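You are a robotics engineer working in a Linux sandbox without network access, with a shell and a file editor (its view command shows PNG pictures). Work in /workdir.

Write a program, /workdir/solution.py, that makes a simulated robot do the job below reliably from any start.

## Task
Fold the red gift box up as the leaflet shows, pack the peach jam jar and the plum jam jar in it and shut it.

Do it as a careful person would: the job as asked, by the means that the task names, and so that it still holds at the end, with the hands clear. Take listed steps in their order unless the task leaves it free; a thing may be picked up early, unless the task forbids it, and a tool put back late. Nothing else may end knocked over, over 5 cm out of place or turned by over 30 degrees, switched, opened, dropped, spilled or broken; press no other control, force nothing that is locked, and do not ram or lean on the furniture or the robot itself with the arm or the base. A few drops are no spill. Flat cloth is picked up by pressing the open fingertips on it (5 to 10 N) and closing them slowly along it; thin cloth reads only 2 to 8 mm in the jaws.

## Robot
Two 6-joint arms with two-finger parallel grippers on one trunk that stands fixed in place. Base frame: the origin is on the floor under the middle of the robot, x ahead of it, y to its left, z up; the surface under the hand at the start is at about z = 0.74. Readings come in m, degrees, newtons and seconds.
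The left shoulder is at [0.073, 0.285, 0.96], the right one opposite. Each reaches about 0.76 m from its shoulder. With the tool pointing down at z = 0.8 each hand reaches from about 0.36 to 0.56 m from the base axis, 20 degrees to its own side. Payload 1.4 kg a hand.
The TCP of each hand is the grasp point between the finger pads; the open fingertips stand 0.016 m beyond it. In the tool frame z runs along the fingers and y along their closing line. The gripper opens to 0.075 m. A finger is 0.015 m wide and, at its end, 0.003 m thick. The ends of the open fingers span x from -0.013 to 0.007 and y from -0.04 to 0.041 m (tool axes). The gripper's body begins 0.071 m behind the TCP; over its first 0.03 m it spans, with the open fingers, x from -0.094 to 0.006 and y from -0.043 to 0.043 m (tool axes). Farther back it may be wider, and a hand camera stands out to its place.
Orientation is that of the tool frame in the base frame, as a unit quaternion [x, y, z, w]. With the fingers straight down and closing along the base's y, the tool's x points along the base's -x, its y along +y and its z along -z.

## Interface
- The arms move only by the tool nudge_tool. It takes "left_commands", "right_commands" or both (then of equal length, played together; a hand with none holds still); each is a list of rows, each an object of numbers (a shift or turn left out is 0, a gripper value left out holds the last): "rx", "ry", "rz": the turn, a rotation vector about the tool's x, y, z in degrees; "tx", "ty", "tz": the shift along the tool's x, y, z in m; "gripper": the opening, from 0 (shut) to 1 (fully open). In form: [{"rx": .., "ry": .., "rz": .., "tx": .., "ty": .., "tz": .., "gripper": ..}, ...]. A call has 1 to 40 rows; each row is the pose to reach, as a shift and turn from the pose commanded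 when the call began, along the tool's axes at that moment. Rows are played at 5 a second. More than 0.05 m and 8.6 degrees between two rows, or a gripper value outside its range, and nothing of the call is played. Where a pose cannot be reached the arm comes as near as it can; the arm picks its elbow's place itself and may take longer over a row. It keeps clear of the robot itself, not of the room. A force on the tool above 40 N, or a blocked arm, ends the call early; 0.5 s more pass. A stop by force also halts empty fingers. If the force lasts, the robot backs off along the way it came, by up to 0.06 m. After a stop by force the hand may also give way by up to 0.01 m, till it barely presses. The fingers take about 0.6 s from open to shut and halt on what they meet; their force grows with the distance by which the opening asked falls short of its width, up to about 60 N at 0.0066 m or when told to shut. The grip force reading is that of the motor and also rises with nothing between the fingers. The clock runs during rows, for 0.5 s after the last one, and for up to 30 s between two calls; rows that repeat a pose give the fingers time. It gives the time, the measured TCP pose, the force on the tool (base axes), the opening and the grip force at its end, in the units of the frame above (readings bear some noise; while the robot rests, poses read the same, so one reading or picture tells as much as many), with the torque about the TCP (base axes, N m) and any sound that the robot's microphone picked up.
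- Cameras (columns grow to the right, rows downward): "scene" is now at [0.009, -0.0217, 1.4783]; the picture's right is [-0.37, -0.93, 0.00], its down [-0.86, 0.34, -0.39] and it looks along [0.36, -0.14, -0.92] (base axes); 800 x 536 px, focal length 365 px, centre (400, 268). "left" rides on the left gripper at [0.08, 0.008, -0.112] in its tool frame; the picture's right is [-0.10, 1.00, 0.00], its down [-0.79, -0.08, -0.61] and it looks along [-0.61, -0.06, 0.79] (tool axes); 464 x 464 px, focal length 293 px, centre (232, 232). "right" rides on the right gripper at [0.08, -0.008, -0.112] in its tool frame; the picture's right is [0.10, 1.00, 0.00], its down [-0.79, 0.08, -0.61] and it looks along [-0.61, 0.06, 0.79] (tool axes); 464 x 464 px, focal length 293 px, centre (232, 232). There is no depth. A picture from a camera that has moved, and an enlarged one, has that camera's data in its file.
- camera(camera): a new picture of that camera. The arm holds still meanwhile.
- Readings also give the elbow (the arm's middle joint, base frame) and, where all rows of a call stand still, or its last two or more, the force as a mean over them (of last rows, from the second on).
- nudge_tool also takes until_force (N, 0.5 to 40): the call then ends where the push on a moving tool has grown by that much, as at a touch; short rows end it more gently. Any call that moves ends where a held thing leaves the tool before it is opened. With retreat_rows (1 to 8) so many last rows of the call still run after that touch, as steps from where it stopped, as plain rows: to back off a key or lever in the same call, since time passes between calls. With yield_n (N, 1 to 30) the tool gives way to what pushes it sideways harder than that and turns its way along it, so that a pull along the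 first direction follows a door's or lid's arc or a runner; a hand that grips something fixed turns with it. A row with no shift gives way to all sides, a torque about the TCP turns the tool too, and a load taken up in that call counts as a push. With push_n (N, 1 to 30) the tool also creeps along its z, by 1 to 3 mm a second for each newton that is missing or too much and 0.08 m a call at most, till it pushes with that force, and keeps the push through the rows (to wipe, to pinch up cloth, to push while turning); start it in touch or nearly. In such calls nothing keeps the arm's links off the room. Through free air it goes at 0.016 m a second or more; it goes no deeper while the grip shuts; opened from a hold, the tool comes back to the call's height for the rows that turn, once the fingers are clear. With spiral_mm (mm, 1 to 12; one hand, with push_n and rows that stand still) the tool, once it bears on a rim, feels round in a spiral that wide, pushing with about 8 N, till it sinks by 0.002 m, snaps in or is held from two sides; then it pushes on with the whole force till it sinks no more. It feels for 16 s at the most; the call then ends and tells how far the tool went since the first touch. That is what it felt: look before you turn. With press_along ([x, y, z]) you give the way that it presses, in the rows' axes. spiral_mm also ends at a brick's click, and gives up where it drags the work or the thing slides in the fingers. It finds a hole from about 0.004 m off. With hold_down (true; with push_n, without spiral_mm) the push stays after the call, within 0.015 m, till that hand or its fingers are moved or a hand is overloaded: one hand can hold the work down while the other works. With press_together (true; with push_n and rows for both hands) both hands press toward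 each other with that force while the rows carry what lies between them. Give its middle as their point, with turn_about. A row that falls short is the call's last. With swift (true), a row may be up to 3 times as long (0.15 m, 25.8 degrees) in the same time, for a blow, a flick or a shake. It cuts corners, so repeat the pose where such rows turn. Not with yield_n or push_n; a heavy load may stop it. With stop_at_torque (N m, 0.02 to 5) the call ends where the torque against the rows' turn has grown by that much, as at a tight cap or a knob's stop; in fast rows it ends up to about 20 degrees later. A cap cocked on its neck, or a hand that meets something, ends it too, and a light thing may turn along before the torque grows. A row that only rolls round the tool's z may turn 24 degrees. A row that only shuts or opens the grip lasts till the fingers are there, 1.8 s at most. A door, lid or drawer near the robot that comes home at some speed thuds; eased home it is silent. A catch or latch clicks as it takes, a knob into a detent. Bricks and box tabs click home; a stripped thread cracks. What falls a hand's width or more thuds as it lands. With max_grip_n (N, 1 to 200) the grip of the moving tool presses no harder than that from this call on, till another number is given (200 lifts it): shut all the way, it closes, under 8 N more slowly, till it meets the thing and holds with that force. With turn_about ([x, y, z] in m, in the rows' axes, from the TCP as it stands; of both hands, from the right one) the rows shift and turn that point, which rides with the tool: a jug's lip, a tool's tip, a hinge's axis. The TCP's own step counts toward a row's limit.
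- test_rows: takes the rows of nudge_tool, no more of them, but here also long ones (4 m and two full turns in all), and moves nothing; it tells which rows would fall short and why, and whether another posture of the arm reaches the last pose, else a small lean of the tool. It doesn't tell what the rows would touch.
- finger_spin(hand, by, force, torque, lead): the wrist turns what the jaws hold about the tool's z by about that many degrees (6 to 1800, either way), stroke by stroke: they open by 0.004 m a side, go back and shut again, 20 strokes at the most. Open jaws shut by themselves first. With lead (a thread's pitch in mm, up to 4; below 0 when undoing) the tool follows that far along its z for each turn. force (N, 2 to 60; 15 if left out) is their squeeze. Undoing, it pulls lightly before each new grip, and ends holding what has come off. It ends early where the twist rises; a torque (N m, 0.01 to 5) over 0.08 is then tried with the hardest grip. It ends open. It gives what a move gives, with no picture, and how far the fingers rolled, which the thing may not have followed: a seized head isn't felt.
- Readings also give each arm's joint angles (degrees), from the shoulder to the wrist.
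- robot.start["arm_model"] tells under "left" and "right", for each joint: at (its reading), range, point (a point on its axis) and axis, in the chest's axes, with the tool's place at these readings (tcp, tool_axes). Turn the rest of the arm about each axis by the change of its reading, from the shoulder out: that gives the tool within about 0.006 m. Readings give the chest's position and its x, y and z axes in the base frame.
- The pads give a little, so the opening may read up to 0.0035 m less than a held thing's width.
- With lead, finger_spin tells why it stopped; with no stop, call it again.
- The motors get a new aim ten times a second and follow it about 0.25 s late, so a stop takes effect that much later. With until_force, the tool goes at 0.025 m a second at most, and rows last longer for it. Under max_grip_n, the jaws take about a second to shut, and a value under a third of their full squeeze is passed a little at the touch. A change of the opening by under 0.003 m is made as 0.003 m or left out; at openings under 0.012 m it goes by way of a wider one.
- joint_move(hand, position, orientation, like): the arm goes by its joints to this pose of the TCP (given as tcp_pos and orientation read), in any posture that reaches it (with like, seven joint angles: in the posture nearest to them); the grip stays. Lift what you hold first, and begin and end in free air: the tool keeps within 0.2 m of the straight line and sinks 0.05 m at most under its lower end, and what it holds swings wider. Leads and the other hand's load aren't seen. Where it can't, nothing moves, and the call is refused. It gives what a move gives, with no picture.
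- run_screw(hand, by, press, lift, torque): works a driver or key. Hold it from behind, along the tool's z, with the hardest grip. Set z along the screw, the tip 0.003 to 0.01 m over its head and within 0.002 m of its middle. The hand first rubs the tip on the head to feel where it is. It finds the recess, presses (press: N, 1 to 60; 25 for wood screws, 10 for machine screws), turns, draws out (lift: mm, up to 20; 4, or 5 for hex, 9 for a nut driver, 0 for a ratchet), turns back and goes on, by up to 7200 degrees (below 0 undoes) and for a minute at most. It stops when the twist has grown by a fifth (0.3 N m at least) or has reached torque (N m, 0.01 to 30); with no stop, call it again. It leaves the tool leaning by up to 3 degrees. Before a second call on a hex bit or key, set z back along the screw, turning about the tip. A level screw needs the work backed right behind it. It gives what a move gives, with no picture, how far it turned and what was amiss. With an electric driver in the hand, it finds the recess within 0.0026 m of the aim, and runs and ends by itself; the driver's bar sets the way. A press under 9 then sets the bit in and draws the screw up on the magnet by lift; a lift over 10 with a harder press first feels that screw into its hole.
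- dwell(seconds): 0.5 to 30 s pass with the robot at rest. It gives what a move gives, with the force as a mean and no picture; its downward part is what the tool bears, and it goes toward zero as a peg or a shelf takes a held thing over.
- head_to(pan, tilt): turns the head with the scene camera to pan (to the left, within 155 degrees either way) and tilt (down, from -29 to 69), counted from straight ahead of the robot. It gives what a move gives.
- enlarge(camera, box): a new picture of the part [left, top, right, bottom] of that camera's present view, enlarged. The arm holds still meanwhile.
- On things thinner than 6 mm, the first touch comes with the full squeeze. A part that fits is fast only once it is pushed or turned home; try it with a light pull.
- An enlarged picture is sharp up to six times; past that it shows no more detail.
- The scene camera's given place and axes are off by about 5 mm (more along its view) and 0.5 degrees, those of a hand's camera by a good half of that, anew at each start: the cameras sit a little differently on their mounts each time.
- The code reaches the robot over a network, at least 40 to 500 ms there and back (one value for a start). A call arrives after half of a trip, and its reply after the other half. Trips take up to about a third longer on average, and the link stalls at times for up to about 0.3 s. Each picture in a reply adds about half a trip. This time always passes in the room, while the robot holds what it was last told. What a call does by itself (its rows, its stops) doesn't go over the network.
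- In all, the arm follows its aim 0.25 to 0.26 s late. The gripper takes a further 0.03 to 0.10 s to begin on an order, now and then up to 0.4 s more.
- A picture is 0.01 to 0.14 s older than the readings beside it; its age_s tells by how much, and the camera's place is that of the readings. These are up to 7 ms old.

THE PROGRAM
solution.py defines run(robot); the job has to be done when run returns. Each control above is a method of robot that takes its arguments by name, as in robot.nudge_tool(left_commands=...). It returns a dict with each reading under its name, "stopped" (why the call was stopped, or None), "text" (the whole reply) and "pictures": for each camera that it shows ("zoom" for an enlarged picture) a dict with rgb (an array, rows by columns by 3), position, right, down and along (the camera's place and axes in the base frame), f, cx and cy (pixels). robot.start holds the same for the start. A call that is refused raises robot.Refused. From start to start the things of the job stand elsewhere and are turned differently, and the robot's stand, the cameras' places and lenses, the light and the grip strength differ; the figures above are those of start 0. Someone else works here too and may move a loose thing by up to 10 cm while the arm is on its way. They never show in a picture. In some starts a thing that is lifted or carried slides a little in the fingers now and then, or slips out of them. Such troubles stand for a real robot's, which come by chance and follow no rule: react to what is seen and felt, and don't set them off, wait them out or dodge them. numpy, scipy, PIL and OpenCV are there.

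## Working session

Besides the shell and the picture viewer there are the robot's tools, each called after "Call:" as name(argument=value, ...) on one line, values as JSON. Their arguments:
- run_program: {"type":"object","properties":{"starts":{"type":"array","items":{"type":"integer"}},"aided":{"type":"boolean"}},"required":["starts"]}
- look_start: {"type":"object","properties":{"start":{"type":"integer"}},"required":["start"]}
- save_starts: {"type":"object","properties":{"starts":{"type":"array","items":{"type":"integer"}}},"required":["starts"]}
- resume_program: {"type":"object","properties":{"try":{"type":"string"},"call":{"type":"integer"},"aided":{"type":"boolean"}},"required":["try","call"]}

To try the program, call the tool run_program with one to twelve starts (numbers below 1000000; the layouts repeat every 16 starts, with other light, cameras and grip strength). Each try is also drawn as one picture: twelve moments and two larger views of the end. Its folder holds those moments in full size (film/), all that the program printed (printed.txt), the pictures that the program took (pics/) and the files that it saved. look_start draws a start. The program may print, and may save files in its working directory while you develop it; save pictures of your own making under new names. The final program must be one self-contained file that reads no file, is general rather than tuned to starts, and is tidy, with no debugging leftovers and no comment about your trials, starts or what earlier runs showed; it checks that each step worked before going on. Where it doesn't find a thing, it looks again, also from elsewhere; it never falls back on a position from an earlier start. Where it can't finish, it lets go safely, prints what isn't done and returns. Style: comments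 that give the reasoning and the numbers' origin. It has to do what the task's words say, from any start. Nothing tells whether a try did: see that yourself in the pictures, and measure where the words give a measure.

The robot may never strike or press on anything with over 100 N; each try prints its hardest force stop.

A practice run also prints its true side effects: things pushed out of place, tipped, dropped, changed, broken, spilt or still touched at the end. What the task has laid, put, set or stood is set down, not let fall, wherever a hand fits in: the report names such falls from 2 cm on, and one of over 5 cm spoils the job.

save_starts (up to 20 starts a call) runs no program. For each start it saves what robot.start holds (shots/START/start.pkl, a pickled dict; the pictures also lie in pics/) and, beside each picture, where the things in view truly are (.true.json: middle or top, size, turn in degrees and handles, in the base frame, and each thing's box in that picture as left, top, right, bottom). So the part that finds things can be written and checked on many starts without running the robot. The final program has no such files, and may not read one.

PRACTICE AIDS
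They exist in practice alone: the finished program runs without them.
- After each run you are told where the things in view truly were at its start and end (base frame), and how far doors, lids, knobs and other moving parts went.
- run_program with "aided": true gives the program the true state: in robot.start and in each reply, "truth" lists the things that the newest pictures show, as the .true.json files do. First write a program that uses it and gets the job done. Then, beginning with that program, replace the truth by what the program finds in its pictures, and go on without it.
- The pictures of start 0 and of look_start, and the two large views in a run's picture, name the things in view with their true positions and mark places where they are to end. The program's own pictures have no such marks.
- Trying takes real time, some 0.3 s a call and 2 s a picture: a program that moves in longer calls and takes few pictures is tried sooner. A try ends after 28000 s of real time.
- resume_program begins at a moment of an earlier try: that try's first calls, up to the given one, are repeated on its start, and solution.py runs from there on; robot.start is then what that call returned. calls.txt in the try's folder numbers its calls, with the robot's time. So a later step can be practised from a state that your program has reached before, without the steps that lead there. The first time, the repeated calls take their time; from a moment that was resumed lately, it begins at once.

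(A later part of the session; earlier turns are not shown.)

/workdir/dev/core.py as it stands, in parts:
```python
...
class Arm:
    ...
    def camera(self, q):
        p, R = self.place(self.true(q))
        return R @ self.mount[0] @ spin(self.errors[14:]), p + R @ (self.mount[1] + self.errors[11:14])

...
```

View /workdir/pics/m.png

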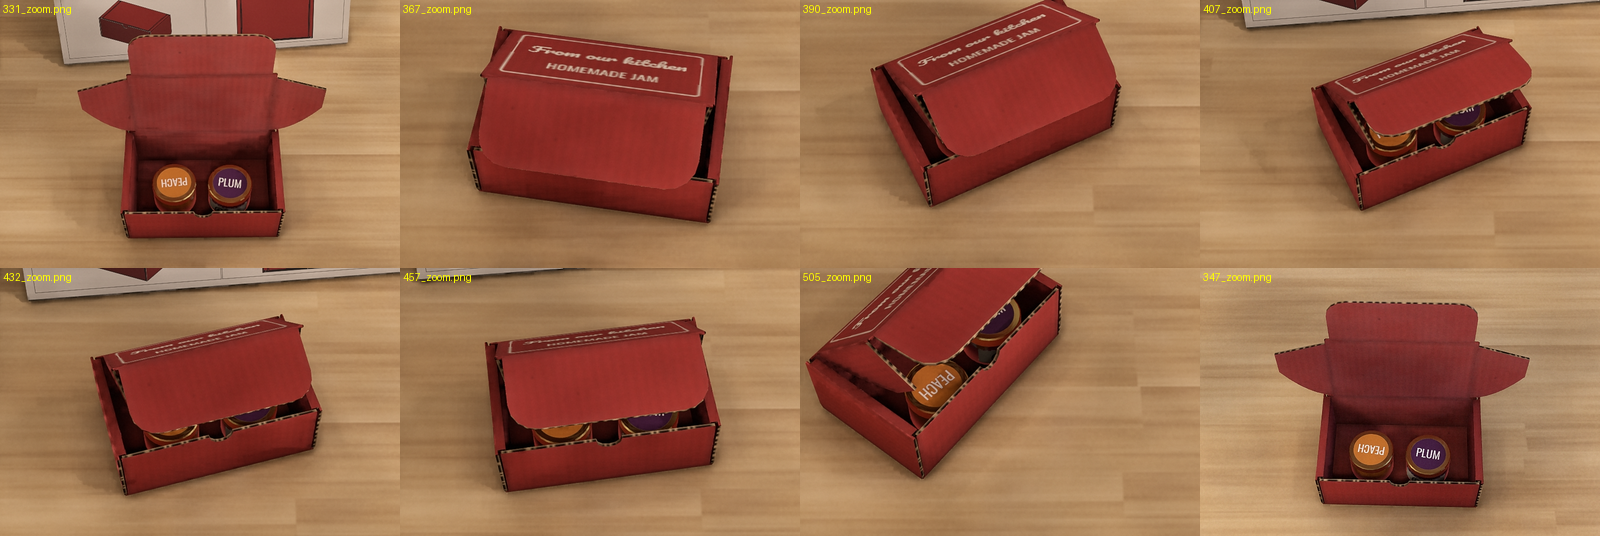

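```bash
cd /workdir; sed -n 1,202p dev/steps.py
```

```text
# ---------------------------------------------------------------- ways of touching the card

def heel(R, opening=0.0):
    """How far the lowest corner of the fingertips (11 by 3 mm each) lies below their middle."""
    return 5.5 * abs(R[2, 0]) + (3 + opening / 2) * abs(R[2, 1])


def hands_along(direction):
    """Both hands, first the one on whose side this direction points."""
    return ('left', 'right') if direction[1] > 0 else ('right', 'left')


def stances(n):
    """Ways for a hand to press on the card while its wrist leaves room for the other one."""
    own = -Y * SIDE[n]
    out = [turn(Z, -a * SIDE[n]) @ own for a in (40, 10, -20)]
    return ([(leaning(o, o, 32), 40) for o in out] + [(leaning(-X, own, 30), 0)]
            + [(leaning(o, o, 20), 40) for o in out] + [(leaning(-X, own, 15), 0)])


def brace(b, n, spot, R, opening, force=16):
    """Pins the blank to the table, where it slides at about a third of this force."""
    rest = Pose(spot + Z * (CARD + heel(R, opening)), R, opening)
    b.travel(n, rest.but(Z * 25))
    confirm(b)
    b.go(n, [rest.but(Z * 5), rest.but(-Z, force=-2 * Z), rest.but(force=-force * Z)], step=6)
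    show(b, n, 'brace')


def unbrace(b, n):
    free = b.arms[n].aim.but(force=(0, 0, 0))
    b.go(n, [free, free.but(Z * 30)], step=25)


def braced(b, n, poses, **options):
    """Moves one hand while the bracing one resists 40 % of its level push.

    The table's friction takes the rest. Without that share the soft bracing arm would give way.
    """
    hold = b.arms[OTHER[n]].aim
    poses = [row[0] for row in b.arms[n].rows(poses, options.pop('step', 12), 7)]
    b.move({n: poses, OTHER[n]: [hold.but(force=hold.force * Z - 0.4 * p.force * (1, 1, 0)) for p in poses]},
           step=48, deg=8.4, **options)


def steadied(b, n, poses, share, **options):
    """Moves one hand while the other one, which has the work in its grip, resists that push."""
    hold = b.arms[OTHER[n]].aim
    poses = [row[0] for row in b.arms[n].rows(poses, 12, 7)]
    b.move({n: poses, OTHER[n]: [hold.but(force=-share * p.force, lever=p.p - hold.p) for p in poses]},
           step=48, deg=8.4, **options)


def crease_moment(name, angle):
    """N mm to bend a crease of this card: it yields at 13 degrees, with 1.15 for each mm of its length."""
    return 1.15 * np.ptp(OUTLINE[PANEL[name]] @ AXIS[PANEL[name]][:2]) * min(angle / 13, 1)


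def swung(axis, angle):
    """The directions along a panel, away from its crease, and of its inner face."""
    along = cross(Z, axis) * cosd(angle) + Z * sind(angle)
    return along, cross(axis, along)


def lift_edge(b, n, name, crease, width, camera, pitch, push):
    """Raises a flat panel by friction on its edge, far enough for the crease to keep a gap.

    One pad, down on the table, pushes the edge toward the crease and carries it up some 30 degrees.
    The push has to be over twice the bending force, as the pad's friction is about 0.45. A lean of
    10 degrees keeps the other finger above the card. Tells whether the edge went along.
    """
    axis = b.box.R @ AXIS[PANEL[name]]
    out = cross(Z, axis)
    R = turn(axis, -10) @ leaning(camera, camera, pitch)
    pad = R[:, 1] * np.sign(R[:, 1] @ out) * 20

    def at(angle, gap=0.0, up=0.0, push=0.0, down=0.0):
        along, inward = swung(axis, angle)
        force = inward * crease_moment(name, angle) / width * (push > 0) - along * push - Z * down
        return Pose(crease + along * width + out * gap + Z * (heel(R) + up) - pad, R, 40, force)

    b.travel(n, at(0, 7, 20))
    b.go(n, [at(0, 7, 4)] + [at(0, 7, -1, down=1.5)] * 2, step=5)
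    felt = np.clip(b.arms[n].p[2] - at(0).p[2], -3, 5)   # how much higher than expected the table is
    braced(b, n, [at(0, 0, felt, f, 2) for f in np.linspace(1, push, 8)] + [at(0, 0, felt, push, 1)]
           + [at(a, 0, felt, push) for a in range(0, 39, 2)] + [at(38, 0, felt, push)])
    show(b, n, 'lifted')
    carried_up = np.linalg.norm(b.arms[n].lag) < 15
    braced(b, n, [at(a, 0, felt, f) for a, f in zip((30, 22, 16, 14), np.linspace(push, 0, 5)[1:])] + [at(14, 10, 12)])
    show(b, n, 'let go')
    return carried_up


def fold_over(b, n, name, crease, width, camera, pitch, most, press):
    """Wedges the shut fingers under a raised edge and folds the panel right over.

    The fingers lean 30 degrees all the way: first their back carries the edge, pushing it toward
    the crease so that it cannot slide off; from 60 degrees on their tip pushes the panel's face.
    Below 45 degrees the edge sticks to the finger, so only from there on do the fingers go deeper.
    """
    box, axis = b.box, b.box.R @ AXIS[PANEL[name]]
    R = turn(axis, -30) @ leaning(camera, camera, pitch)
    ahead = turn(axis, -30) @ -Z
    under = cross(axis, ahead)
    start = max(box[name] - 5, 370 / width)   # the edge is at least 6.5 mm up
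    shallow = np.clip((width * sind(start) - heel(R)) / cosd(30), 6, 16)

    def at(angle, gap=0.0, force=0.0):
        along, inward = swung(axis, angle)
        edge = crease + Z * CARD / 2 + along * width - inward * CARD / 2
        depth = np.interp(angle, (45, 75), (shallow, 16))
        if angle < 60:
            p = edge + ahead * depth + under * (3 + depth / 10 + gap)
        else:
            p = edge - along * depth - inward * (gap + 3 * abs(inward @ under))
        p[2] = max(p[2], TABLE + heel(R))
        return Pose(p, R, 0, force * (inward - along * np.interp(angle, (25, 60, 110), (1.2, 0.25, 0))),
                    box.folded({name: angle}))

    b.travel(n, at(start, 18).but(Z * 25))
    b.go(n, [at(start, 18), at(start, 2), at(start, force=1.5)], step=8)
    show(b, n, 'wedged')
    bend = crease_moment(name, 90) / (width - 12)
    angles = np.arange(start + 4, most, 6)
    for part in filter(len, np.split(angles, np.searchsorted(angles, [58, 82]))):   # with two stops to check
        braced(b, n, [at(a, 0, np.interp(a, (0, 13, 130, most), (0, bend, bend, press * 0.7))) for a in part])
        show(b, n, 'fold %.0f' % part[-1])
        if part[-1] < 110 and np.linalg.norm(b.arms[n].lag) > 30:
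            raise Failed('the finger is stuck on the edge of the %s' % name)
    braced(b, n, [at(most, 0, press)] * 3)
    show(b, n, 'flat')
    rest = rest_angle(most)
    back = [at(a, 0, bend * (a - rest) / (most - rest)) for a in np.arange(most - 10, rest, -12)]
    braced(b, n, back + [at(rest, 6), at(rest, 12).but(Z * 30, box=box.folded({name: rest}))])
    show(b, n, 'rest')


def astride(box, name, u, v, side, pitch):
    """The fingertips at a point of a standing panel, one on each face, the wrist leaning along it."""
    camera = side * cross(Z, level(box.axes(name)[:, 2]))
    return Pose(box.at(u, v, CARD / 2, name), leaning(camera, camera, pitch))


def pinch(b, n, pose, opening=30, depth=45, grip=50, alone=False):
    """Takes a panel by its faces. A box that the other hand doesn't hold may have been moved."""
    b.travel(n, pose.back(depth, opening))
    if alone:
        confirm(b)
    b.go(n, [pose.but(opening=opening)], step=12)
    b.go(n, [pose] * 3, max_grip_n=grip)
    show(b, n, 'pinched')
    if not 0.8 < b.arms[n].width < 12:   # one to three thicknesses, less the pads' give
        raise Failed('the %s hand missed the card' % n)
    b.arms[n].holding = pose


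def unpinch(b, n, opening=26, back=50, up=0):
    held, b.arms[n].holding = b.arms[n].aim, None
    b.go(n, [held.but(force=held.force / 2)] + [held.back(0, opening)] * 3 + [held.back(back, opening).but(Z * up)],
         max_grip_n=200)


def carried(grip, before, after, force=(0, 0, 0), on='floor'):
    """The pose of a hand that holds a panel fast while the box goes from one state to another."""
    (R0, t0), (R1, t1) = ((box.axes(on), box.at(0, 0, 0, on)) for box in (before, after))
    Q = R1 @ R0.T
    return Pose(t1 + Q @ (grip.p - t0), Q @ grip.R, grip.opening, force, after)


# ---------------------------------------------------------------- moving things about

def fitted(b, box):
    """The box moved toward the robot as far as is needed to keep it off the leaflet."""
    over = max(box.corners()[:, 0].max() - (b.room - 10), 0)
    return box.placed(box.t[0] - over, box.t[1], box.yaw)


def lies_at(b, x, yaw):
    """Whether the box is near enough to a place. After a plan has not fitted, it has to be nearer."""
    goal, (shift, angle) = fitted(b, b.box.placed(x, 0, yaw)), (10, 3) if b.unfit % 2 else (25, 8)
    return np.linalg.norm(goal.t - b.box.t) < shift and abs(wrap(yaw - b.box.yaw)) < angle


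def slide(b, x, yaw):
    """Slides the box toward a place in front of the robot by a panel that stands, as far as one grip goes."""
    box, goal = b.box, fitted(b, b.box.placed(x, 0, yaw))
    change = np.array([*(goal.t - box.t)[:2], wrap(yaw - box.yaw)])

    def stroke(share, name, u, v, n, side, pitch):
        grip = astride(box, name, u, v, side, pitch)
        count = int(np.abs(change * share / (25, 25, 6)).max()) + 2
        states = [fitted(b, box.placed(*(np.array([*box.t[:2], box.yaw]) + change * f)))
                  for f in np.linspace(0, share, count + 1)[1:]]
        pinch(b, n, grip, alone=True)
        b.go(n, [carried(grip, box, state) for state in states], step=15, deg=4)
        show(b, n, 'slid')
        unpinch(b, n)
        b.park(n)

    handles = [('front', u, -100) for u in (45, -45) if box['front'] > 70]
```

```bash
cd /workdir; export OMP_NUM_THREADS=1; cat dev/mk.sh dev/all.py dev/r1.py dev/end.py; cat dev/dry.py; sed -n '/^class Arm/,/def settle/p' dev/core.py; dev/mk.sh all
```

```text
#!/bin/bash
cd /workdir; cat dev/core.py dev/sight.py dev/truth.py dev/steps.py dev/$1.py > solution.py


def main(robot):
    work(begin(robot))


def main(robot):
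    b = resume(robot, '060_start%d' % startno(), {113: 57, 118: 64, 124: 64}[startno()])
    begin_folding(b)


def undone(b):
    """What is missing from the finished box, as it was last seen."""
    box = b.box or Box(np.eye(3), np.zeros(3))
    return (['the %s wall is not up' % wall for wall in ('front', 'back') if box[wall] < 70]
            + ['the %s wall is not rolled in' % side for side in box.flat_sides()]
            + ['the %s jar is not packed' % name for name in JARS if name not in b.packed]
            + ['the lid is not shut'])


def run(robot):
    b = Bot(robot)
    try:
        b.home()
        survey(b)
        work(b)
        print('Done: the box is folded, holds both jars and is shut.')
    except Exception as error:
        print('Giving up: %s. Not done: %s.' % (error, '; '.join(undone(b))))
        if b.box:
            retreat(b)
import sys,pickle,json,os,collections,traceback,time,numpy as np
src=open('/workdir/solution.py').read(); os.makedirs(f'/tmp/d{os.getpid()}'); os.chdir(f'/tmp/d{os.getpid()}'); G={}; exec(compile(src,'/workdir/solution.py','exec'),G); G['DRY']=True
N=os.environ['ST']=sys.argv[1] if len(sys.argv)==2 else '2'
st=pickle.load(open(f'/workdir/shots/{N}/start.pkl','rb')); st['truth']=list({t['name']:t for f in('scene','left','right') for t in json.load(open(f'/workdir/shots/{N}/pics/000_{f}.true.json'))['things']}.values())
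if len(sys.argv)>2:
    x,y,a=map(float,sys.argv[1:4]); st['truth'][0].update(centre=[x/1000,y/1000,.741],yaw=a); st['truth']=[t for t in st['truth'] if 'jar' not in t['name']]
class R:
    start=st; rows=0; calls=0
    def nudge_tool(s,**kw):
        for k,v in kw.items():
            if k.endswith('commands'):
                A=np.array([[0]*6]+[[r[c] for c in('tx','ty','tz','rx','ry','rz')] for r in v]); Rt=G['Rotation'].from_rotvec(A[:,3:],degrees=True)
                d=np.linalg.norm(np.diff(A[:,:3],axis=0),axis=1).max(); a=np.degrees((Rt[:-1].inv()*Rt[1:]).magnitude()).max()
                if d>.05 or a>8.6: print('ROW TOO LONG',d,a)
        R.rows+=len(v) if isinstance(v,list) else max(len(x) for x in kw.values() if isinstance(x,list)); R.calls+=1
def note(s,r):
    s.clicks+=2
    for a in s.arms.values(): a.width=7 if a.width==3 else a.width
G['Bot'].note=note
g=G; Rp=R
st['text']=''; R.Refused=KeyError; R.joint_move=lambda s,**k:None
def survey(b):
    b.box=g['true_state'](); b.room=float(os.environ.get('ROOM',[590,780,720,620,720,760,625,670,750,600,740,710,770,720,690,680][int(N)%16]))
    b.jars={k.split()[0]:g['gauged'](t) for k,t in g['TRUE'].items() if 'jar' in k}
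G['survey']=survey; G['look']=lambda b,*a:None; G['confirm']=lambda b:None; G['find_jars']=lambda b,n:None; G['jarlog']=lambda *a:None
G['hand_view']=lambda b,n:(None,None); G['spot_jar']=lambda v,n,p,f:(p,1)
src_cal=G['calibrate']
class V:
    def search(s,*a): return None
def fakefit(*a): return None,None,np.zeros(1)
G['hand_view']=lambda b,n:(V(),None); G['fit']=fakefit
def shot(b,n,*a): b.arms[n].shots.append(0); G['log']('   no shot ok [] '+n); os.environ.get('SH') and G['log']('shot',n,b.arms[n].command.round(0),b.arms[n].aim.p.round(0))
G['shot']=shot
_tj=G['take_jar']
def take_jar(b,n,name,Rr,h):
    m=b.rehearsing; old=G['JAR_RADIUS']; _go=b.go
    def go(n,poses,**o):
        _go(n,poses,**o)
        if o.get('max_grip_n')==30: b.arms[n].width=54
    b.go=go
    try: return _tj(b,n,name,Rr,h)
    finally: del b.go
G['take_jar']=take_jar
_pj=G['pack_jar']
def pack_jar(b,name,n): _pj(b,name,n); b.packed[name]=31*G['SIDE'][n]
G['pack_jar']=pack_jar
def trouble(b,w,e): raise e
G['trouble']=trouble

if os.environ.get('WHY'):
    old=G['Bot'].check
    def chk(b,state,moving,box,touch):
        try: old(b,state,moving,box,touch)
        except G['Unfit'] as e:
            fr=[f for f in traceback.extract_stack() if f.filename.endswith('solution.py')]
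            if os.environ['WHY'] in [f.name for f in fr]:
                msg=''
                for n in moving:
                    pose,q,cmd,lag=state[n]; c,r=b.arms[n].balls(q,pose.opening); k0=touch
                    if str(e)=='box':
                        d=(box.distance(c)-r)[k0:]; i=d.argmin()+k0; R,t=box.frames(); loc=(c[i]-t[:,None])@R
                        bes=(loc[...,:2]@G['SIDES'][...,:2].transpose(0,2,1)-G['SIDES'][:,None,:,2]).max(2); ab=np.abs(loc[...,2]-1.5)-1.5
                        j=np.hypot(np.maximum(bes,0),np.maximum(ab,0)).argmin()
                        msg+=' %s ball%d %s d=%.1f %s'%(n,i,(pose.R.T@(c[i]-pose.p)).round(0),d.min(),G['PANELS'][j][0])
                    if str(e)=='joint limit': msg+=' %s %s'%(n,cmd.round(0))
                    if str(e)=='table': i=(c[:,2]-r)[k0:].argmin()+k0; msg+=' ball%d z=%.0f'%(i,c[i,2]-r[i]-740)
                    if str(e)=='wrist load': msg+=' %s'%lag.round(0)
                    if str(e)=='own body': c,r=G['shape'](n,*cmd,pose.opening); dd=(np.hypot(np.maximum(c[:-9,0]-158,0),np.maximum(c[:-9,2]-888,0))-.85*r[:-9]); msg+=' ball%d %s %.0f'%(dd.argmin(),c[dd.argmin()].round(0),dd.min())
                    msg+=' tip %s'%(box.R.T@(pose.p-box.t)).round(0)
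                if str(e)=='other arm':
                    (a,ra),(bb,rb)=[G['shape'](n,*state[n][1],state[n][0].opening) for n in state]; D=np.linalg.norm(a[:,None]-bb,axis=2)-ra[:,None]-rb
                    msg+=' balls %s d=%.0f'%(np.unravel_index(D.argmin(),D.shape),D.min())
                print('WHY',b.rehearsing,e,msg,[(f.name,f.lineno) for f in fr if f.name not in('first','run','main','go','move','<lambda>','<module>')][-2:],{k:round(box[k]) for k in G['PANEL'] if 'outer' in k or 'inner' in k or k in('lid','back','tuck') if abs(box[k])>1})
            raise
    G['Bot'].check=chk
if os.environ.get('LAG'):
    oldc=G['Bot'].check; LAGS={}
    def chk2(b,state,moving,box,touch):
        oldc(b,state,moving,box,touch)
        if not b.rehearsing:
            k='/'.join([f.name for f in traceback.extract_stack() if f.filename.endswith('solution.py') and f.name not in('first','run','main','go','move','<lambda>','<module>','work')][-3:])
            for n in moving:
                l=state[n][3]
                (p0,R0),(p1,R1)=[G['chain'](n,q)[:2] for q in(state[n][2]-l,state[n][2])]; l=np.r_[np.linalg.norm(p1-R1[:,2]*16-p0+R0[:,2]*16),np.linalg.norm(G['rotvec'](R0.T@R1)),l,state[n][2]]
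                if np.abs(l[0])>LAGS.get((k,n),[0])[0]: LAGS[k,n]=l
    G['Bot'].check=chk2
if os.environ.get('CK'):
    run_,call_=os.environ['CK'].split(':'); 
    def main_(r):
        b=G['resume'](r,run_,int(call_))
        if os.environ.get('AT'): b.box=b.box.placed(*eval(os.environ['AT']))
        b.box=b.box.folded(eval(os.environ.get('FOLD','{}'))); G['work'](b)
    G['main']=main_
t0=time.time()
try: G['run'](R())
except Exception as e: print('Error',repr(e),[f.name for f in traceback.extract_tb(e.__traceback__) if f.name not in('first','<module>')][:8],traceback.extract_tb(e.__traceback__)[-1].lineno)
L=open('log.txt').read().split('\n'); c=collections.Counter()
for l in L:
    if l.startswith('FIT') and ('shoot' in l or 'lambda' in l): continue
    if l.startswith('   no'): c[l.split()[1]+':'+l.split('] ')[-1]]+=1
    else:
        if c and not os.environ.get('Q'): print('    no',dict(c))
        c.clear()
        print(l[:170])
print('rows',R.rows,'calls',R.calls,'sim~',R.rows*.2+R.calls*.9,'cpu %.0f'%(time.time()-t0))
if os.environ.get('LAG'):
    for k,l in LAGS.items():
        if l[0]>float(os.environ['LAG']): print('LAG',k,l[:2],l[2:8],l[8:].round())
class Arm:
    """Turns wanted true poses into commands, and readings into true poses."""

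    def __init__(self, name, start):
        self.name, self.shots, self.holding = name, [], None
        self.aim = UNLOADED.but(opening=start[name + '_grip_width'] * 1000)
        self.adopt(ERROR_MEAN)
        self.read(start)
        self.settle()
        (p, R), (axes, eye) = chain(name, self.q)[:2], given_frame(start['pictures'][name])
        self.mount = R.T @ axes, R.T @ (eye - p)

    def adopt(self, errors):
        shoulder = np.array([60, -300 * SIDE[self.name], 960])
        self.errors, self.tilt = errors, spin((*errors[9:11], 0))
        self.shift = errors[6:9] + shoulder - self.tilt @ shoulder

    def place(self, q):
        p, R = chain(self.name, q)[:2]
        return self.tilt @ p + self.shift, self.tilt @ R

    def angles(self, pose):
        return joints(self.name, self.tilt.T @ (pose.p - self.shift), self.tilt.T @ pose.R)

    def balls(self, q, opening):
        middles, radii = shape(self.name, *q, opening)
        return middles @ self.tilt.T + self.shift, radii

    def deflection(self, q, pose):
        """What the true joint angles have over the read ones, and the joints' load."""
        p, R, points, axes = chain(self.name, q)
        load = np.cross(axes, p + pose.lever - points) @ pose.force / 1000
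        return self.errors[:6] + FLEX * (weight_torque(R, points, axes) - load), load

    def true(self, q, pose=UNLOADED):
        return q + self.deflection(q, pose)[0]

    def read(self, reply):
        R = Rotation.from_quat(reply[self.name + '_orientation']).as_matrix()
        self.q = joints(self.name, np.array(reply[self.name + '_tcp_pos']) * 1000 + R[:, 2] * TIP, R)
        self.force = np.array(reply[self.name + '_wrist_force'])
        self.width = reply[self.name + '_grip_width'] * 1000
        self.p, self.R = self.place(self.true(self.q, self.aim))

    @property
    def lag(self):
        """From the fingertips to where they should be."""
        return self.aim.p - self.p

    def settle(self, command=None):
```

Call:
run_program(starts=[311,312], aided=true)

```text
start 311: the program ran to its end; ended at 750 s after 326 calls; force stops 0; side effects: none; picture: runs/066_start311/film.png
truly, at the start (base frame, m): red gift box middle [0.398, -0.094, 0.741], turned 178.0 degrees; peach jam jar middle [0.338, 0.173, 0.761], turned 95.0 degrees; red gift box inside top [0.398, -0.098, 0.743], turned 178.0 degrees; plum jam jar middle [0.26, -0.433, 0.761], turned -97.0 degrees; red gift box right lid wing middle [0.285, -0.27, 0.741], turned to 0.0 degrees (shut 90.0, open 0.0); red gift box lid middle [0.392, -0.274, 0.741], turned to -0.0 degrees (shut 90.0, open 0.0); red gift box tuck flap middle [0.389, -0.359, 0.741], turned to -0.0 degrees (shut 90.0, open 0.0); red gift box right back ear middle [0.28, -0.179, 0.741], turned to 0.0 degrees (shut 90.0, open 0.0); red gift box back wall middle [0.395, -0.185, 0.741], turned to -0.0 degrees (shut 90.0, open 0.0); red gift box right front ear middle [0.286, -0.001, 0.741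], turned to -0.0 degrees (shut 90.0, open 0.0); red gift box left lid wing middle [0.499, -0.277, 0.741], turned to 0.0 degrees (shut 90.0, open 0.0); red gift box right outer wall middle [0.271, -0.09, 0.741], turned to -0.0 degrees (shut 90.0, open 0.0); red gift box right wall top middle [0.233, -0.089, 0.741], turned to 0.0 degrees (shut 90.0, open 0.0); red gift box front wall middle [0.401, -0.004, 0.741], turned to 0.0 degrees (shut 90.0, open 0.0); red gift box left back ear middle [0.51, -0.187, 0.741], turned to 0.0 degrees (shut 90.0, open 0.0); red gift box right inner wall middle [0.197, -0.088, 0.741], turned to 0.0 degrees (shut 90.0, open 0.0)
truly, at the end (base frame, m): red gift box middle [0.431, -0.006, 0.741], turned -94.0 degrees; peach jam jar middle [0.428, 0.03, 0.764], turned 91.0 degrees; red gift box left wall top middle [0.437, 0.084, 0.81], turned to 89.9 degrees (shut 90.0, open 0.0); red gift box right wall top middle [0.425, -0.096, 0.81], turned to 89.1 degrees (shut 90.0, open 0.0); red gift box left front ear middle [0.406, 0.086, 0.774], turned to 89.5 degrees (shut 90.0, open 0.0); red gift box right front ear middle [0.393, -0.094, 0.774], turned to 89.5 degrees (shut 90.0, open 0.0); red gift box left outer wall middle [0.438, 0.087, 0.776], turned to 89.6 degrees (shut 90.0, open 0.0); red gift box right outer wall middle [0.425, -0.1, 0.776], turned to 89.6 degrees (shut 90.0, open 0.0)
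truly, parts that move: red gift box right lid wing turns from 90 (shut) to 0 (open) degrees: 0 at the start, 0 to 172 on the way, 103.2 at the end; red gift box lid turns from 90 (shut) to 0 (open) degrees: -0 at the start, -2.1 to 91.3 on the way, 91.3 at the end; red gift box tuck flap turns from 90 (shut) to 0 (open) degrees: -0 at the start, -0.2 to 114.7 on the way, 88.3 at the end; red gift box right back ear turns from 90 (shut) to 0 (open) degrees: 0 at the start, 0 to 172 on the way, 89.5 at the end; red gift box back wall turns from 90 (shut) to 0 (open) degrees: -0 at the start, -0 to 91.2 on the way, 91.1 at the end; red gift box right front ear turns from 90 (shut) to 0 (open) degrees: -0 at the start, -73.4 to 165.7 on the way, 89.5 at the end; red gift box left lid wing turns from 90 (shut) to 0 (open) degrees: 0 at the start, 0 to 172 on the way, 100.3 at the end; red gift box right outer wall turns from 90 (shut) to 0 (open) degrees: -0 at the start, -0.3 to 90.4 on the way, 89.6 at the end
calibrate
shift jar peach left
shift jar plum right
begin folding
slide
calibrate
turn front ear left
slide
turn front ear right
slide
raise back ear left
raise back ear right
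raise walls
pack jar peach left
pack jar plum right
shut lid

start 312: the program ran to its end; ended at 860 s after 350 calls; force stops 0; side effects: none; picture: runs/066_start312/film.png
truly, at the start (base frame, m): red gift box middle [0.434, 0.086, 0.741], turned 155.0 degrees; peach jam jar middle [0.303, 0.28, 0.761], turned 113.0 degrees; red gift box inside top [0.433, 0.082, 0.743], turned 155.0 degrees; plum jam jar middle [0.407, -0.349, 0.761], turned -129.0 degrees; red gift box right front ear middle [0.367, 0.215, 0.741], turned to -0.0 degrees (shut 90.0, open 0.0); red gift box right outer wall middle [0.318, 0.139, 0.741], turned to -0.0 degrees (shut 90.0, open 0.0); red gift box right wall top middle [0.284, 0.154, 0.741], turned to -0.0 degrees (shut 90.0, open 0.0); red gift box right inner wall middle [0.251, 0.17, 0.741], turned to -0.0 degrees (shut 90.0, open 0.0); red gift box front wall middle [0.472, 0.168, 0.741], turned to 0.0 degrees (shut 90.0, open 0.0); red gift box right back ear middle [0.293, 0.053, 0.741], turned to 0.0 degrees (shut 90.0, open 0.0); red gift box back wall middle [0.397, 0.003, 0.741], turned to -0.0 degrees (shut 90.0, open 0.0); red gift box right lid wing middle [0.262, -0.033, 0.741], turned to 0.0 degrees (shut 90.0, open 0.0); red gift box left front ear middle [0.576, 0.119, 0.741], turned to -0.0 degrees (shut 90.0, open 0.0); red gift box left outer wall middle [0.55, 0.033, 0.741], turned to -0.0 degrees (shut 90.0, open 0.0); red gift box lid middle [0.36, -0.077, 0.741], turned to -0.0 degrees (shut 90.0, open 0.0); red gift box tuck flap middle [0.324, -0.155, 0.741], turned to -0.0 degrees (shut 90.0, open 0.0)
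truly, at the end (base frame, m): red gift box middle [0.404, -0.007, 0.741], turned -95.0 degrees; peach jam jar middle [0.397, 0.029, 0.764], turned 77.0 degrees; red gift box right wall top middle [0.396, -0.097, 0.81], turned to 88.7 degrees (shut 90.0, open 0.0); red gift box left wall top middle [0.411, 0.083, 0.81], turned to 89.2 degrees (shut 90.0, open 0.0); red gift box left front ear middle [0.379, 0.085, 0.774], turned to 89.5 degrees (shut 90.0, open 0.0); red gift box right front ear middle [0.365, -0.094, 0.774], turned to 89.5 degrees (shut 90.0, open 0.0); red gift box right outer wall middle [0.396, -0.1, 0.776], turned to 89.6 degrees (shut 90.0, open 0.0); red gift box left outer wall middle [0.411, 0.086, 0.776], turned to 89.6 degrees (shut 90.0, open 0.0); red gift box right inner wall middle [0.397, -0.093, 0.776], turned to 90.7 degrees (shut 90.0, open 0.0)
truly, parts that move: red gift box right front ear turns from 90 (shut) to 0 (open) degrees: -0 at the start, -64.9 to 165.8 on the way, 89.5 at the end; red gift box right outer wall turns from 90 (shut) to 0 (open) degrees: -0 at the start, -0.1 to 90.4 on the way, 89.6 at the end; red gift box right wall top turns from 90 (shut) to 0 (open) degrees: -0 at the start, -0 to 99.2 on the way, 88.7 at the end; red gift box right inner wall turns from 90 (shut) to 0 (open) degrees: -0 at the start, -0 to 108 on the way, 90.7 at the end; red gift box front wall turns from 90 (shut) to 0 (open) degrees: 0 at the start, 0 to 158.1 on the way, 89.3 at the end; red gift box right back ear turns from 90 (shut) to 0 (open) degrees: 0 at the start, 0 to 172 on the way, 89.5 at the end; red gift box back wall turns from 90 (shut) to 0 (open) degrees: -0 at the start, -0 to 91.1 on the way, 91.1 at the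 end; red gift box right lid wing turns from 90 (shut) to 0 (open) degrees: 0 at the start, 0 to 172 on the way, 103.2 at the end
calibrate
shift jar peach left
    broken off: the peach jar has been moved
shift jar peach left
shift jar plum right
begin folding
slide
slide
calibrate
turn front ear left
turn front ear left
turn front ear right
turn front ear right
raise back ear left
raise back ear right
raise walls
pack jar peach left
pack jar plum right
shut lid
```

```bash
cd /workdir; export OMP_NUM_THREADS=1; for s in 311 312; do sed -n '/== shut_lid/,$p' runs/066_start$s/log.txt | cut -c1-215; done; sed -n '293,327p' runs/065_start311/calls.txt | cut -d' ' -f1,2,4 | tr '\n' ';'; echo; sed -n '293,327p' runs/066_start311/calls.txt | cut -d' ' -f1,2,4| tr '\n' ';'
```

```text
== shut_lid call 293 t663 cpu49 [414.   2.] -89 front=90 back=89 LFE=88 LBE=103 LO=89 LT=80 LI=99 RFE=95 RBE=101 RO=96 RT=81 RI=99 | jars {} {'peach': -41, 'plum': 31}
FIT shut_lid.hold ['left', 45, -1] 
see confirm 32 0.64 [1.4 0.1] -0.5 {'LT': -11, 'RT': -9, 'RI': 9, 'LI': 10}
pinched l t673 tip [-67.2  60.4 153.4] err [-1.2 -0.4  3.5] F [-0.1 -0.8  2.9] w2.4/58 | back=89 front=89 LFE=90 LI=89 LO=90 LT=90 lid=-2 RI=90 RT=89 | box [ 0. -1.] 1 0
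FIT shut_lid.first_wing ['left', [30, -1]] 
wing 54 r t682 tip [110.4  45.2 132.2] err [-2.  -2.8 -3.2] F [1.4 0.6 0. ] w49.6/0 | back=89 LI=89 LO=90 LT=90 LW=2 RFE=90 RI=90 RO=90 RT=89 RW=59 | box [ 1. -1.] -1 0
wing 108 r t684 tip [ 70.3  44.  135.4] err [-2.3  0.1 -0.2] F [ 1.6  0.1 -1.2] w59.2/1 | back=89 LI=89 LO=90 LT=90 RFE=90 RI=90 RO=90 RT=89 RW=111 | box [ 1. -1.] 0 0
wing 162 r t687 tip [ 42.7  51.9 135.2] err [ 2.2 -1.  -0. ] F [ 0.4 -0.6  0.5] w18.0/1 | back=90 LI=89 LO=90 LT=90 lid=-2 RFE=90 RI=90 RO=90 RT=89 RW=161 | box [ 1. -0.] 0 0
wing flat r t688 tip [ 42.7  55.6 135.2] err [ 2.7 -1.2  0.1] F [ 1.3 -0.8 -0.1] w7.8/48 | back=90 LI=89 LO=90 LT=90 lid=-2 RFE=90 RI=90 RO=90 RT=89 RW=172 | box [ 1. -1.] 0 0
FIT shut_lid.last_wings ['left', {'left': (30, -1)}] 
wing 53 l t698 tip [-110.6   45.9  132.5] err [ 2.3 -2.3 -2.9] F [-1.1  1.5  0.1] w49.3/0 | back=90 LFE=90 LI=89 LO=90 LT=90 LW=63 lid=-2 RI=90 RO=90 RT=89 RW=172 | box [-2.  2.] -1 0
wing 107 l t700 tip [-69.8  42.9 134.3] err [ 3.5 -1.1 -1.3] F [-1.5 -0.6 -0.5] w60.2/1 | back=90 LFE=90 LI=89 LO=90 LT=90 LW=110 RI=90 RO=90 RT=89 RW=172 | box [-2.  2.] -1 0
wing 161 l t703 tip [-41.8  54.4 135.7] err [-1.   1.8  0.5] F [-1.4 -0.3  1.1] w18.0/0 | back=90 LFE=90 LI=90 LO=90 LT=90 LW=165 lid=-2 RI=90 RO=90 RT=89 RW=172 | box [-2. -1.] 0 0
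wing flat l t704 tip [-41.9  55.7 135.6] err [-1.9 -1.1  0.5] F [-2.1 -1.   1.1] w8.2/46 | back=90 LFE=90 LI=90 LO=90 LT=90 LW=172 lid=-2 RI=90 RO=90 RT=89 RW=172 | box [-2. -1.] 0 0
lowered r t708 tip [ 41.6   6.6 114.2] err [ 1.6 -1.5  1.7] F [ 1.6 -1.5  1.3] w7.8/48 | LFE=90 LI=90 LO=90 LT=90 LW=172 lid=44 RFE=90 RI=90 RO=90 RT=89 RW=172 | box [ 0. -0.] 0 0
FIT tuck_in ['.', 'left', 0, 15, 1] 
wing free l t711 tip [-114.2    7.   110.8] err [ 0.8 -1.1 -1.6] F [ 1.1  0.3 -0.4] w19.7/0 | LFE=90 LI=90 LO=90 LT=90 LW=100 lid=44 RFE=90 RI=90 RO=90 RT=89 RW=172 | box [-1. -0.] 0 0
tuck 41 l t721 tip [-42.9 -47.1 156.6] err [-0.9 -4.2 -2.6] F [-0.7  0.6  4.1] w46.9/0 | back=91 front=90 LFE=90 LT=90 LW=100 lid=45 RFE=90 RI=90 RO=90 RT=89 RW=172 tuck=46 | box [-3. -0.] 0 0
tuck stop l t725 tip [-46.5  -9.4 115.6] err [-4.5 -2.4 -3.1] F [-0.6 -5.7  0.4] w56.4/3 | LFE=90 LI=90 LO=90 LT=90 LW=100 lid=43 RFE=90 RI=90 RO=90 RT=89 RW=172 tuck=115 | box [-3.  1.] -4 1
forked l t726 tip [-42.5 -12.  121.3] err [-0.5  2.4  4.1] F [-0.8 -1.6  3. ] w43.9/1 | front=90 LFE=90 LI=90 LT=90 LW=100 lid=45 RFE=90 RI=90 RO=90 RT=89 RW=172 tuck=106 | box [-1.  6.] -6 0
wing free r t730 tip [113.1   7.2 110.1] err [-1.9 -0.9 -2.4] F [-0.  -0.6  0. ] w19.7/0 | front=90 LFE=90 LI=90 LT=90 LW=100 lid=46 RFE=90 RI=90 RO=90 RT=89 RW=103 tuck=106 | box [0. 7.] -5 0
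tuck in l t732 tip [-41.8 -24.9  91.3] err [0.2 2.4 6.1] F [-0.6 -0.1  2.3] w43.5/1 | front=90 LFE=90 LI=90 LT=90 LW=100 lid=66 RFE=90 RI=90 RO=90 RT=89 RW=103 tuck=106 | box [0. 8.] -5 0
pressed l t737 tip [-43.9 -50.4  61.6] err [-1.9  0.2 -1.9] F [ 0.   0.5 10.1] w66.0/2 | front=89 LFE=90 LI=90 LO=90 LT=90 LW=100 lid=91 RI=90 RO=90 RT=89 RW=103 tuck=88 | box [-1.  4.] -4 0
left l t739 tip [-43.2 -49.5  91.3] err [-1.2  1.  -2.2] F [ 0.7  1.5 -1.6] w65.6/0 | front=89 LFE=90 LI=90 LT=90 LW=100 lid=91 RFE=90 RI=90 RO=90 RT=89 RW=103 tuck=88 | box [-1.  4.] -4 0
see look 33 0.78 [ 2.1 -0.6] -0.2 {'LT': -11, 'RT': -8, 'RO': 7, 'RFE': 7}
== done call 326 t747 cpu57 [419.   2.] -94 front=90 back=91 lid=91 tuck=90 LFE=91 LBE=103 LO=89 LT=79 LI=99 LW=105 RFE=96 RBE=100 RO=96 RT=81 RI=99 RW=92 | jars {} {'peach': -41, 'plum': 31}
== shut_lid call 317 t767 cpu64 [411.   4.] -90 front=89 back=89 LFE=95 LBE=95 LO=89 LT=78 LI=97 RFE=92 RBE=94 RO=103 RT=82 RI=100 | jars {} {'peach': -42, 'plum': 34}
FIT shut_lid.hold ['left', 45, -1] 
see confirm 35 0.65 [-0.2 -0. ] -0.1 {'RI': 9, 'LT': -13, 'LI': 6, 'RT': -7, 'LFE': 6}
pinched l t779 tip [-67.9  56.6 151.4] err [-1.9 -1.3  1.4] F [ 0.5 -0.4  0.3] w2.2/55 | back=89 front=89 LFE=90 LI=90 LO=90 LT=89 RI=91 RT=89 | box [-0.  0.] 0 0
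FIT shut_lid.first_wing ['left', [35, -1]] 
wing 53 r t789 tip [112.5  42.4 133.2] err [-0.4 -3.3 -1.8] F [ 2.6  1.3 -0.3] w48.5/0 | back=90 LI=90 LO=90 LT=89 LW=2 RFE=90 RI=91 RO=90 RT=89 RW=56 | box [1. 0.] -1 0
wing 107 r t792 tip [ 70.5  41.4 136.3] err [-3.   0.   1.2] F [0.7 0.1 0.6] w60.5/1 | back=90 LI=90 LO=90 LT=89 RFE=90 RI=91 RO=90 RT=89 RW=111 | box [1. 0.] -1 0
wing 161 r t794 tip [ 40.9  47.2 135.6] err [ 0.2 -2.9  0.5] F [ 0.9 -0.6  0.6] w18.1/0 | back=90 LI=90 LO=90 LT=89 RFE=90 RI=91 RO=90 RT=89 RW=162 | box [1. 0.] -1 0
wing flat r t796 tip [ 41.2  51.4 135.3] err [ 1.2 -2.9  0.3] F [ 0.8 -1.2  0.1] w7.8/56 | back=90 LI=90 LO=90 LT=89 RFE=90 RI=91 RO=90 RT=89 RW=172 | box [ 1. -1.] -1 0
FIT shut_lid.last_wings ['left', {'left': (40, -1)}] 
wing 53 l t806 tip [-110.8   42.6  133.3] err [ 2.4 -3.2 -1.7] F [-0.6  2.5 -1.1] w49.0/0 | back=90 LFE=90 LI=90 LO=90 LT=89 LW=62 RI=91 RO=90 RT=89 RW=172 | box [-1.  0.] -1 0
wing 107 l t809 tip [-71.5  41.9 136.8] err [2.4 0.6 1.7] F [-1.4 -1.   1.2] w58.9/0 | back=90 LFE=90 LI=90 LO=90 LT=89 LW=108 RI=91 RO=90 RT=89 RW=172 | box [-1.  1.] -1 0
wing 161 l t811 tip [-50.6  53.9 135.1] err [-9.9  3.9  0.1] F [-4.1 -3.   2.4] w18.1/1 | back=90 LFE=90 LI=90 LO=90 LT=89 LW=154 RI=91 RO=90 RT=89 RW=172 | box [2. 3.] -2 0
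wing flat l t813 tip [-50.4  56.8 134.9] err [-10.4   2.6  -0.1] F [-6.  -1.5  2.5] w6.1/55 | back=90 LFE=90 LI=90 LO=90 LT=89 LW=172 RI=91 RO=90 RT=89 RW=172 | box [4. 3.] -1 0
lowered r t816 tip [ 46.4   9.8 112.5] err [6.4 2.1 0.2] F [5.  1.  0.4] w7.8/55 | LFE=90 LI=90 LO=90 LT=89 LW=172 lid=46 RFE=90 RI=91 RO=90 RT=89 RW=172 | box [8. 5.] 0 0
FIT tuck_in ['.', 'left', 0, 15, 1] 
wing free l t819 tip [-114.9    6.6  111.6] err [ 0.1 -1.1 -0.7] F [-0.1 -0.2 -0.6] w19.7/0 | LFE=90 LI=90 LO=90 LT=89 LW=100 lid=45 RFE=90 RI=91 RO=90 RT=89 RW=172 | box [4. 5.] -1 0
tuck 41 l t830 tip [-44.4 -48.3 153.4] err [-2.4 -4.9 -5.3] F [1.  1.9 3.1] w47.4/0 | back=91 front=90 LFE=90 LT=89 LW=100 lid=45 RFE=90 RI=91 RO=90 RT=89 RW=172 tuck=48 | box [1. 4.] 0 1
tuck stop l t833 tip [-47.3  -8.5 115.2] err [-5.3 -1.2 -3.2] F [-1.2 -5.  -0.1] w56.0/2 | LFE=90 LI=90 LO=90 LT=89 LW=100 lid=43 RFE=90 RI=91 RO=90 RT=89 RW=172 tuck=115 | box [1. 3.] -4 1
forked l t835 tip [-45.4  -8.9 117. ] err [-3.4  5.9  0.1] F [-1.1  1.   1.7] w45.0/6 | LFE=90 LI=90 LO=90 LT=89 LW=100 lid=44 RFE=90 RI=91 RO=90 RT=89 RW=172 tuck=115 | box [1. 4.] -6 0
wing free r t839 tip [114.6   6.6 109.8] err [-0.4 -1.2 -2.5] F [ 0.9  0.2 -0.1] w19.8/0 | LFE=90 LI=90 LO=90 LT=89 LW=100 lid=45 RFE=90 RI=91 RO=90 RT=89 RW=103 tuck=115 | box [2. 5.] -6 0
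tuck in l t841 tip [-44.8 -22.4  87.8] err [-2.8  5.2  2.9] F [-0.4  0.3  1.1] w44.2/3 | front=90 LFE=90 LI=90 LO=90 LT=89 LW=100 lid=66 RI=91 RO=90 RT=89 RW=103 tuck=112 | box [3. 5.] -6 0
pressed l t846 tip [-45.5 -49.4  60.5] err [-3.5  1.4 -2.8] F [ 0.8 -0.2  9.7] w66.6/1 | front=89 LFE=90 LI=90 LO=90 LT=89 LW=100 lid=91 RI=91 RO=90 RT=89 RW=103 tuck=88 | box [2. 1.] -4 0
left l t848 tip [-42.9 -50.7  91. ] err [-0.9  0.  -2.2] F [ 0.9  0.7 -2.1] w66.2/0 | front=89 LFE=90 LI=90 LT=89 LW=100 lid=91 RFE=90 RI=91 RO=90 RT=89 RW=103 tuck=88 | box [2. 1.] -4 0
SEE-BAD look 36 0.74 [-0.1  0.1] -0.1 {'RI': 9, 'LT': -12, 'RO': 14, 'RFE': 3, 'RT': -7, 'LFE': 7}
== done call 350 t857 cpu74 [412.   2.] -94 front=89 back=91 lid=91 tuck=90 LFE=97 LBE=98 LO=89 LT=77 LI=97 LW=68 RFE=92 RBE=93 RO=104 RT=82 RI=100 RW=80 | jars {} {'peach': -42, 'plum': 34}
293 657.0 camera;294 662.1 nudge_tool;295 662.2 enlarge;296 664.4 nudge_tool;297 666.5 nudge_tool;298 671.0 nudge_tool;299 672.9 nudge_tool;300 675.6 nudge_tool;301 678.1 nudge_tool;302 681.1 nudge_tool;303 682.5 nudge_tool;304 685.1 nudge_tool;305 687.4 nudge_tool;306 689.2 nudge_tool;307 691.9 nudge_tool;308 694.8 nudge_tool;309 697.8 nudge_tool;310 699.2 nudge_tool;311 702.2 nudge_tool;312 705.4 nudge_tool;313 712.2 nudge_tool;314 713.4 nudge_tool;315 715.9 nudge_tool;316 719.1 nudge_tool;317 720.9 nudge_tool;318 721.7 nudge_tool;319 722.5 nudge_tool;320 725.4 nudge_tool;321 727.4 nudge_tool;322 733.0 nudge_tool;323 734.6 nudge_tool;324 738.6 nudge_tool;325 742.9 nudge_tool;326 743.0 enlarge;327 745.8 camera;
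293 663.6 camera;294 668.7 nudge_tool;295 668.8 enlarge;296 671.0 nudge_tool;297 673.0 nudge_tool;298 677.5 nudge_tool;299 679.3 nudge_tool;300 682.0 nudge_tool;301 684.4 nudge_tool;302 686.9 nudge_tool;303 688.3 nudge_tool;304 690.9 nudge_tool;305 693.1 nudge_tool;306 694.9 nudge_tool;307 697.5 nudge_tool;308 700.0 nudge_tool;309 703.0 nudge_tool;310 704.4 nudge_tool;311 707.7 nudge_tool;312 710.8 nudge_tool;313 717.5 nudge_tool;314 718.8 nudge_tool;315 721.2 nudge_tool;316 724.6 nudge_tool;317 726.5 nudge_tool;318 727.3 nudge_tool;319 729.9 nudge_tool;320 731.8 nudge_tool;321 737.4 nudge_tool;322 739.0 nudge_tool;323 743.0 nudge_tool;324 747.3 nudge_tool;325 747.4 enlarge;326 750.2 camera;
```

```bash
cd /workdir; for t in "forked" "tuck in"; do echo $t; grep -h "^$t" runs/0[56]*_start*/log.txt | grep -o "tuck=[0-9]*" | sort | uniq -c | tr '\n' ' '; echo; done; grep -h "FIT shut_lid\|FIT tuck_in" runs/06*_start*/log.txt | sort | uniq -c; cat > solution.py <<'E'
def run(robot):
    print(robot.start['text'])
    print([(t['name'][13:], t.get('now')) for t in robot.start['truth'] if 'lid' in t['name'] or 'tuck' in t['name']])
    robot.camera(camera='left')
    robot.camera(camera='right')
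    robot.enlarge(camera='scene', box=[290, 170, 510, 370])
E
```

```text
forked
      2 tuck=       1 tuck=103       1 tuck=105       2 tuck=106       1 tuck=108       1 tuck=112       1 tuck=113       5 tuck=114       9 tuck=115 
tuck in
      1 tuck=       2 tuck=106       3 tuck=107       1 tuck=108       2 tuck=109       3 tuck=110       1 tuck=111       4 tuck=112       2 tuck=113       1 tuck=114       1 tuck=16       1 tuck=3       1 tuck=67       1 tuck=77 
      2 FIT shut_lid.first_wing ['left', [20, 1]] 
     10 FIT shut_lid.first_wing ['left', [30, -1]] 
      1 FIT shut_lid.first_wing ['left', [35, -1]] 
      1 FIT shut_lid.first_wing [20, 1] 
      5 FIT shut_lid.first_wing [30, -1] 
      2 FIT shut_lid.first_wing [40, -1] 
     13 FIT shut_lid.hold ['left', 45, -1] 
     10 FIT shut_lid.hold [45, -1] 
      1 FIT shut_lid.last_wings ['left', {'left': (30, -1)}] 
      1 FIT shut_lid.last_wings ['left', {'left': (40, -1)}] 
      4 FIT shut_lid.last_wings [{'left': (20, 1)}] 
      1 FIT shut_lid.last_wings [{'left': (30, -1), 'right': (20, 1)}] 
      4 FIT shut_lid.last_wings [{'left': (30, -1), 'right': (30, 1)}] 
      1 FIT shut_lid.last_wings [{'left': (30, -1), 'right': (40, 1)}] 
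      6 FIT shut_lid.last_wings [{'left': (30, -1)}] 
      1 FIT shut_lid.last_wings [{'left': (40, -1), 'right': (30, 1)}] 
      1 FIT shut_lid.last_wings [{'left': (40, -1)}] 
      5 FIT shut_lid.second_wing [30, -1] 
      3 FIT shut_lid.second_wing [40, -1] 
      8 FIT shut_lid.tuck [15, 1] 
      2 FIT tuck_in ['.', 'left', 0, 15, 1] 
      1 FIT tuck_in ['.', 'left', 15, -1] 
     11 FIT tuck_in ['.', 'left', 15, 1] 
      1 FIT tuck_in ['.', 'left', 25, -1] 
      5 FIT tuck_in ['.', 'left', 25, 1] 
```

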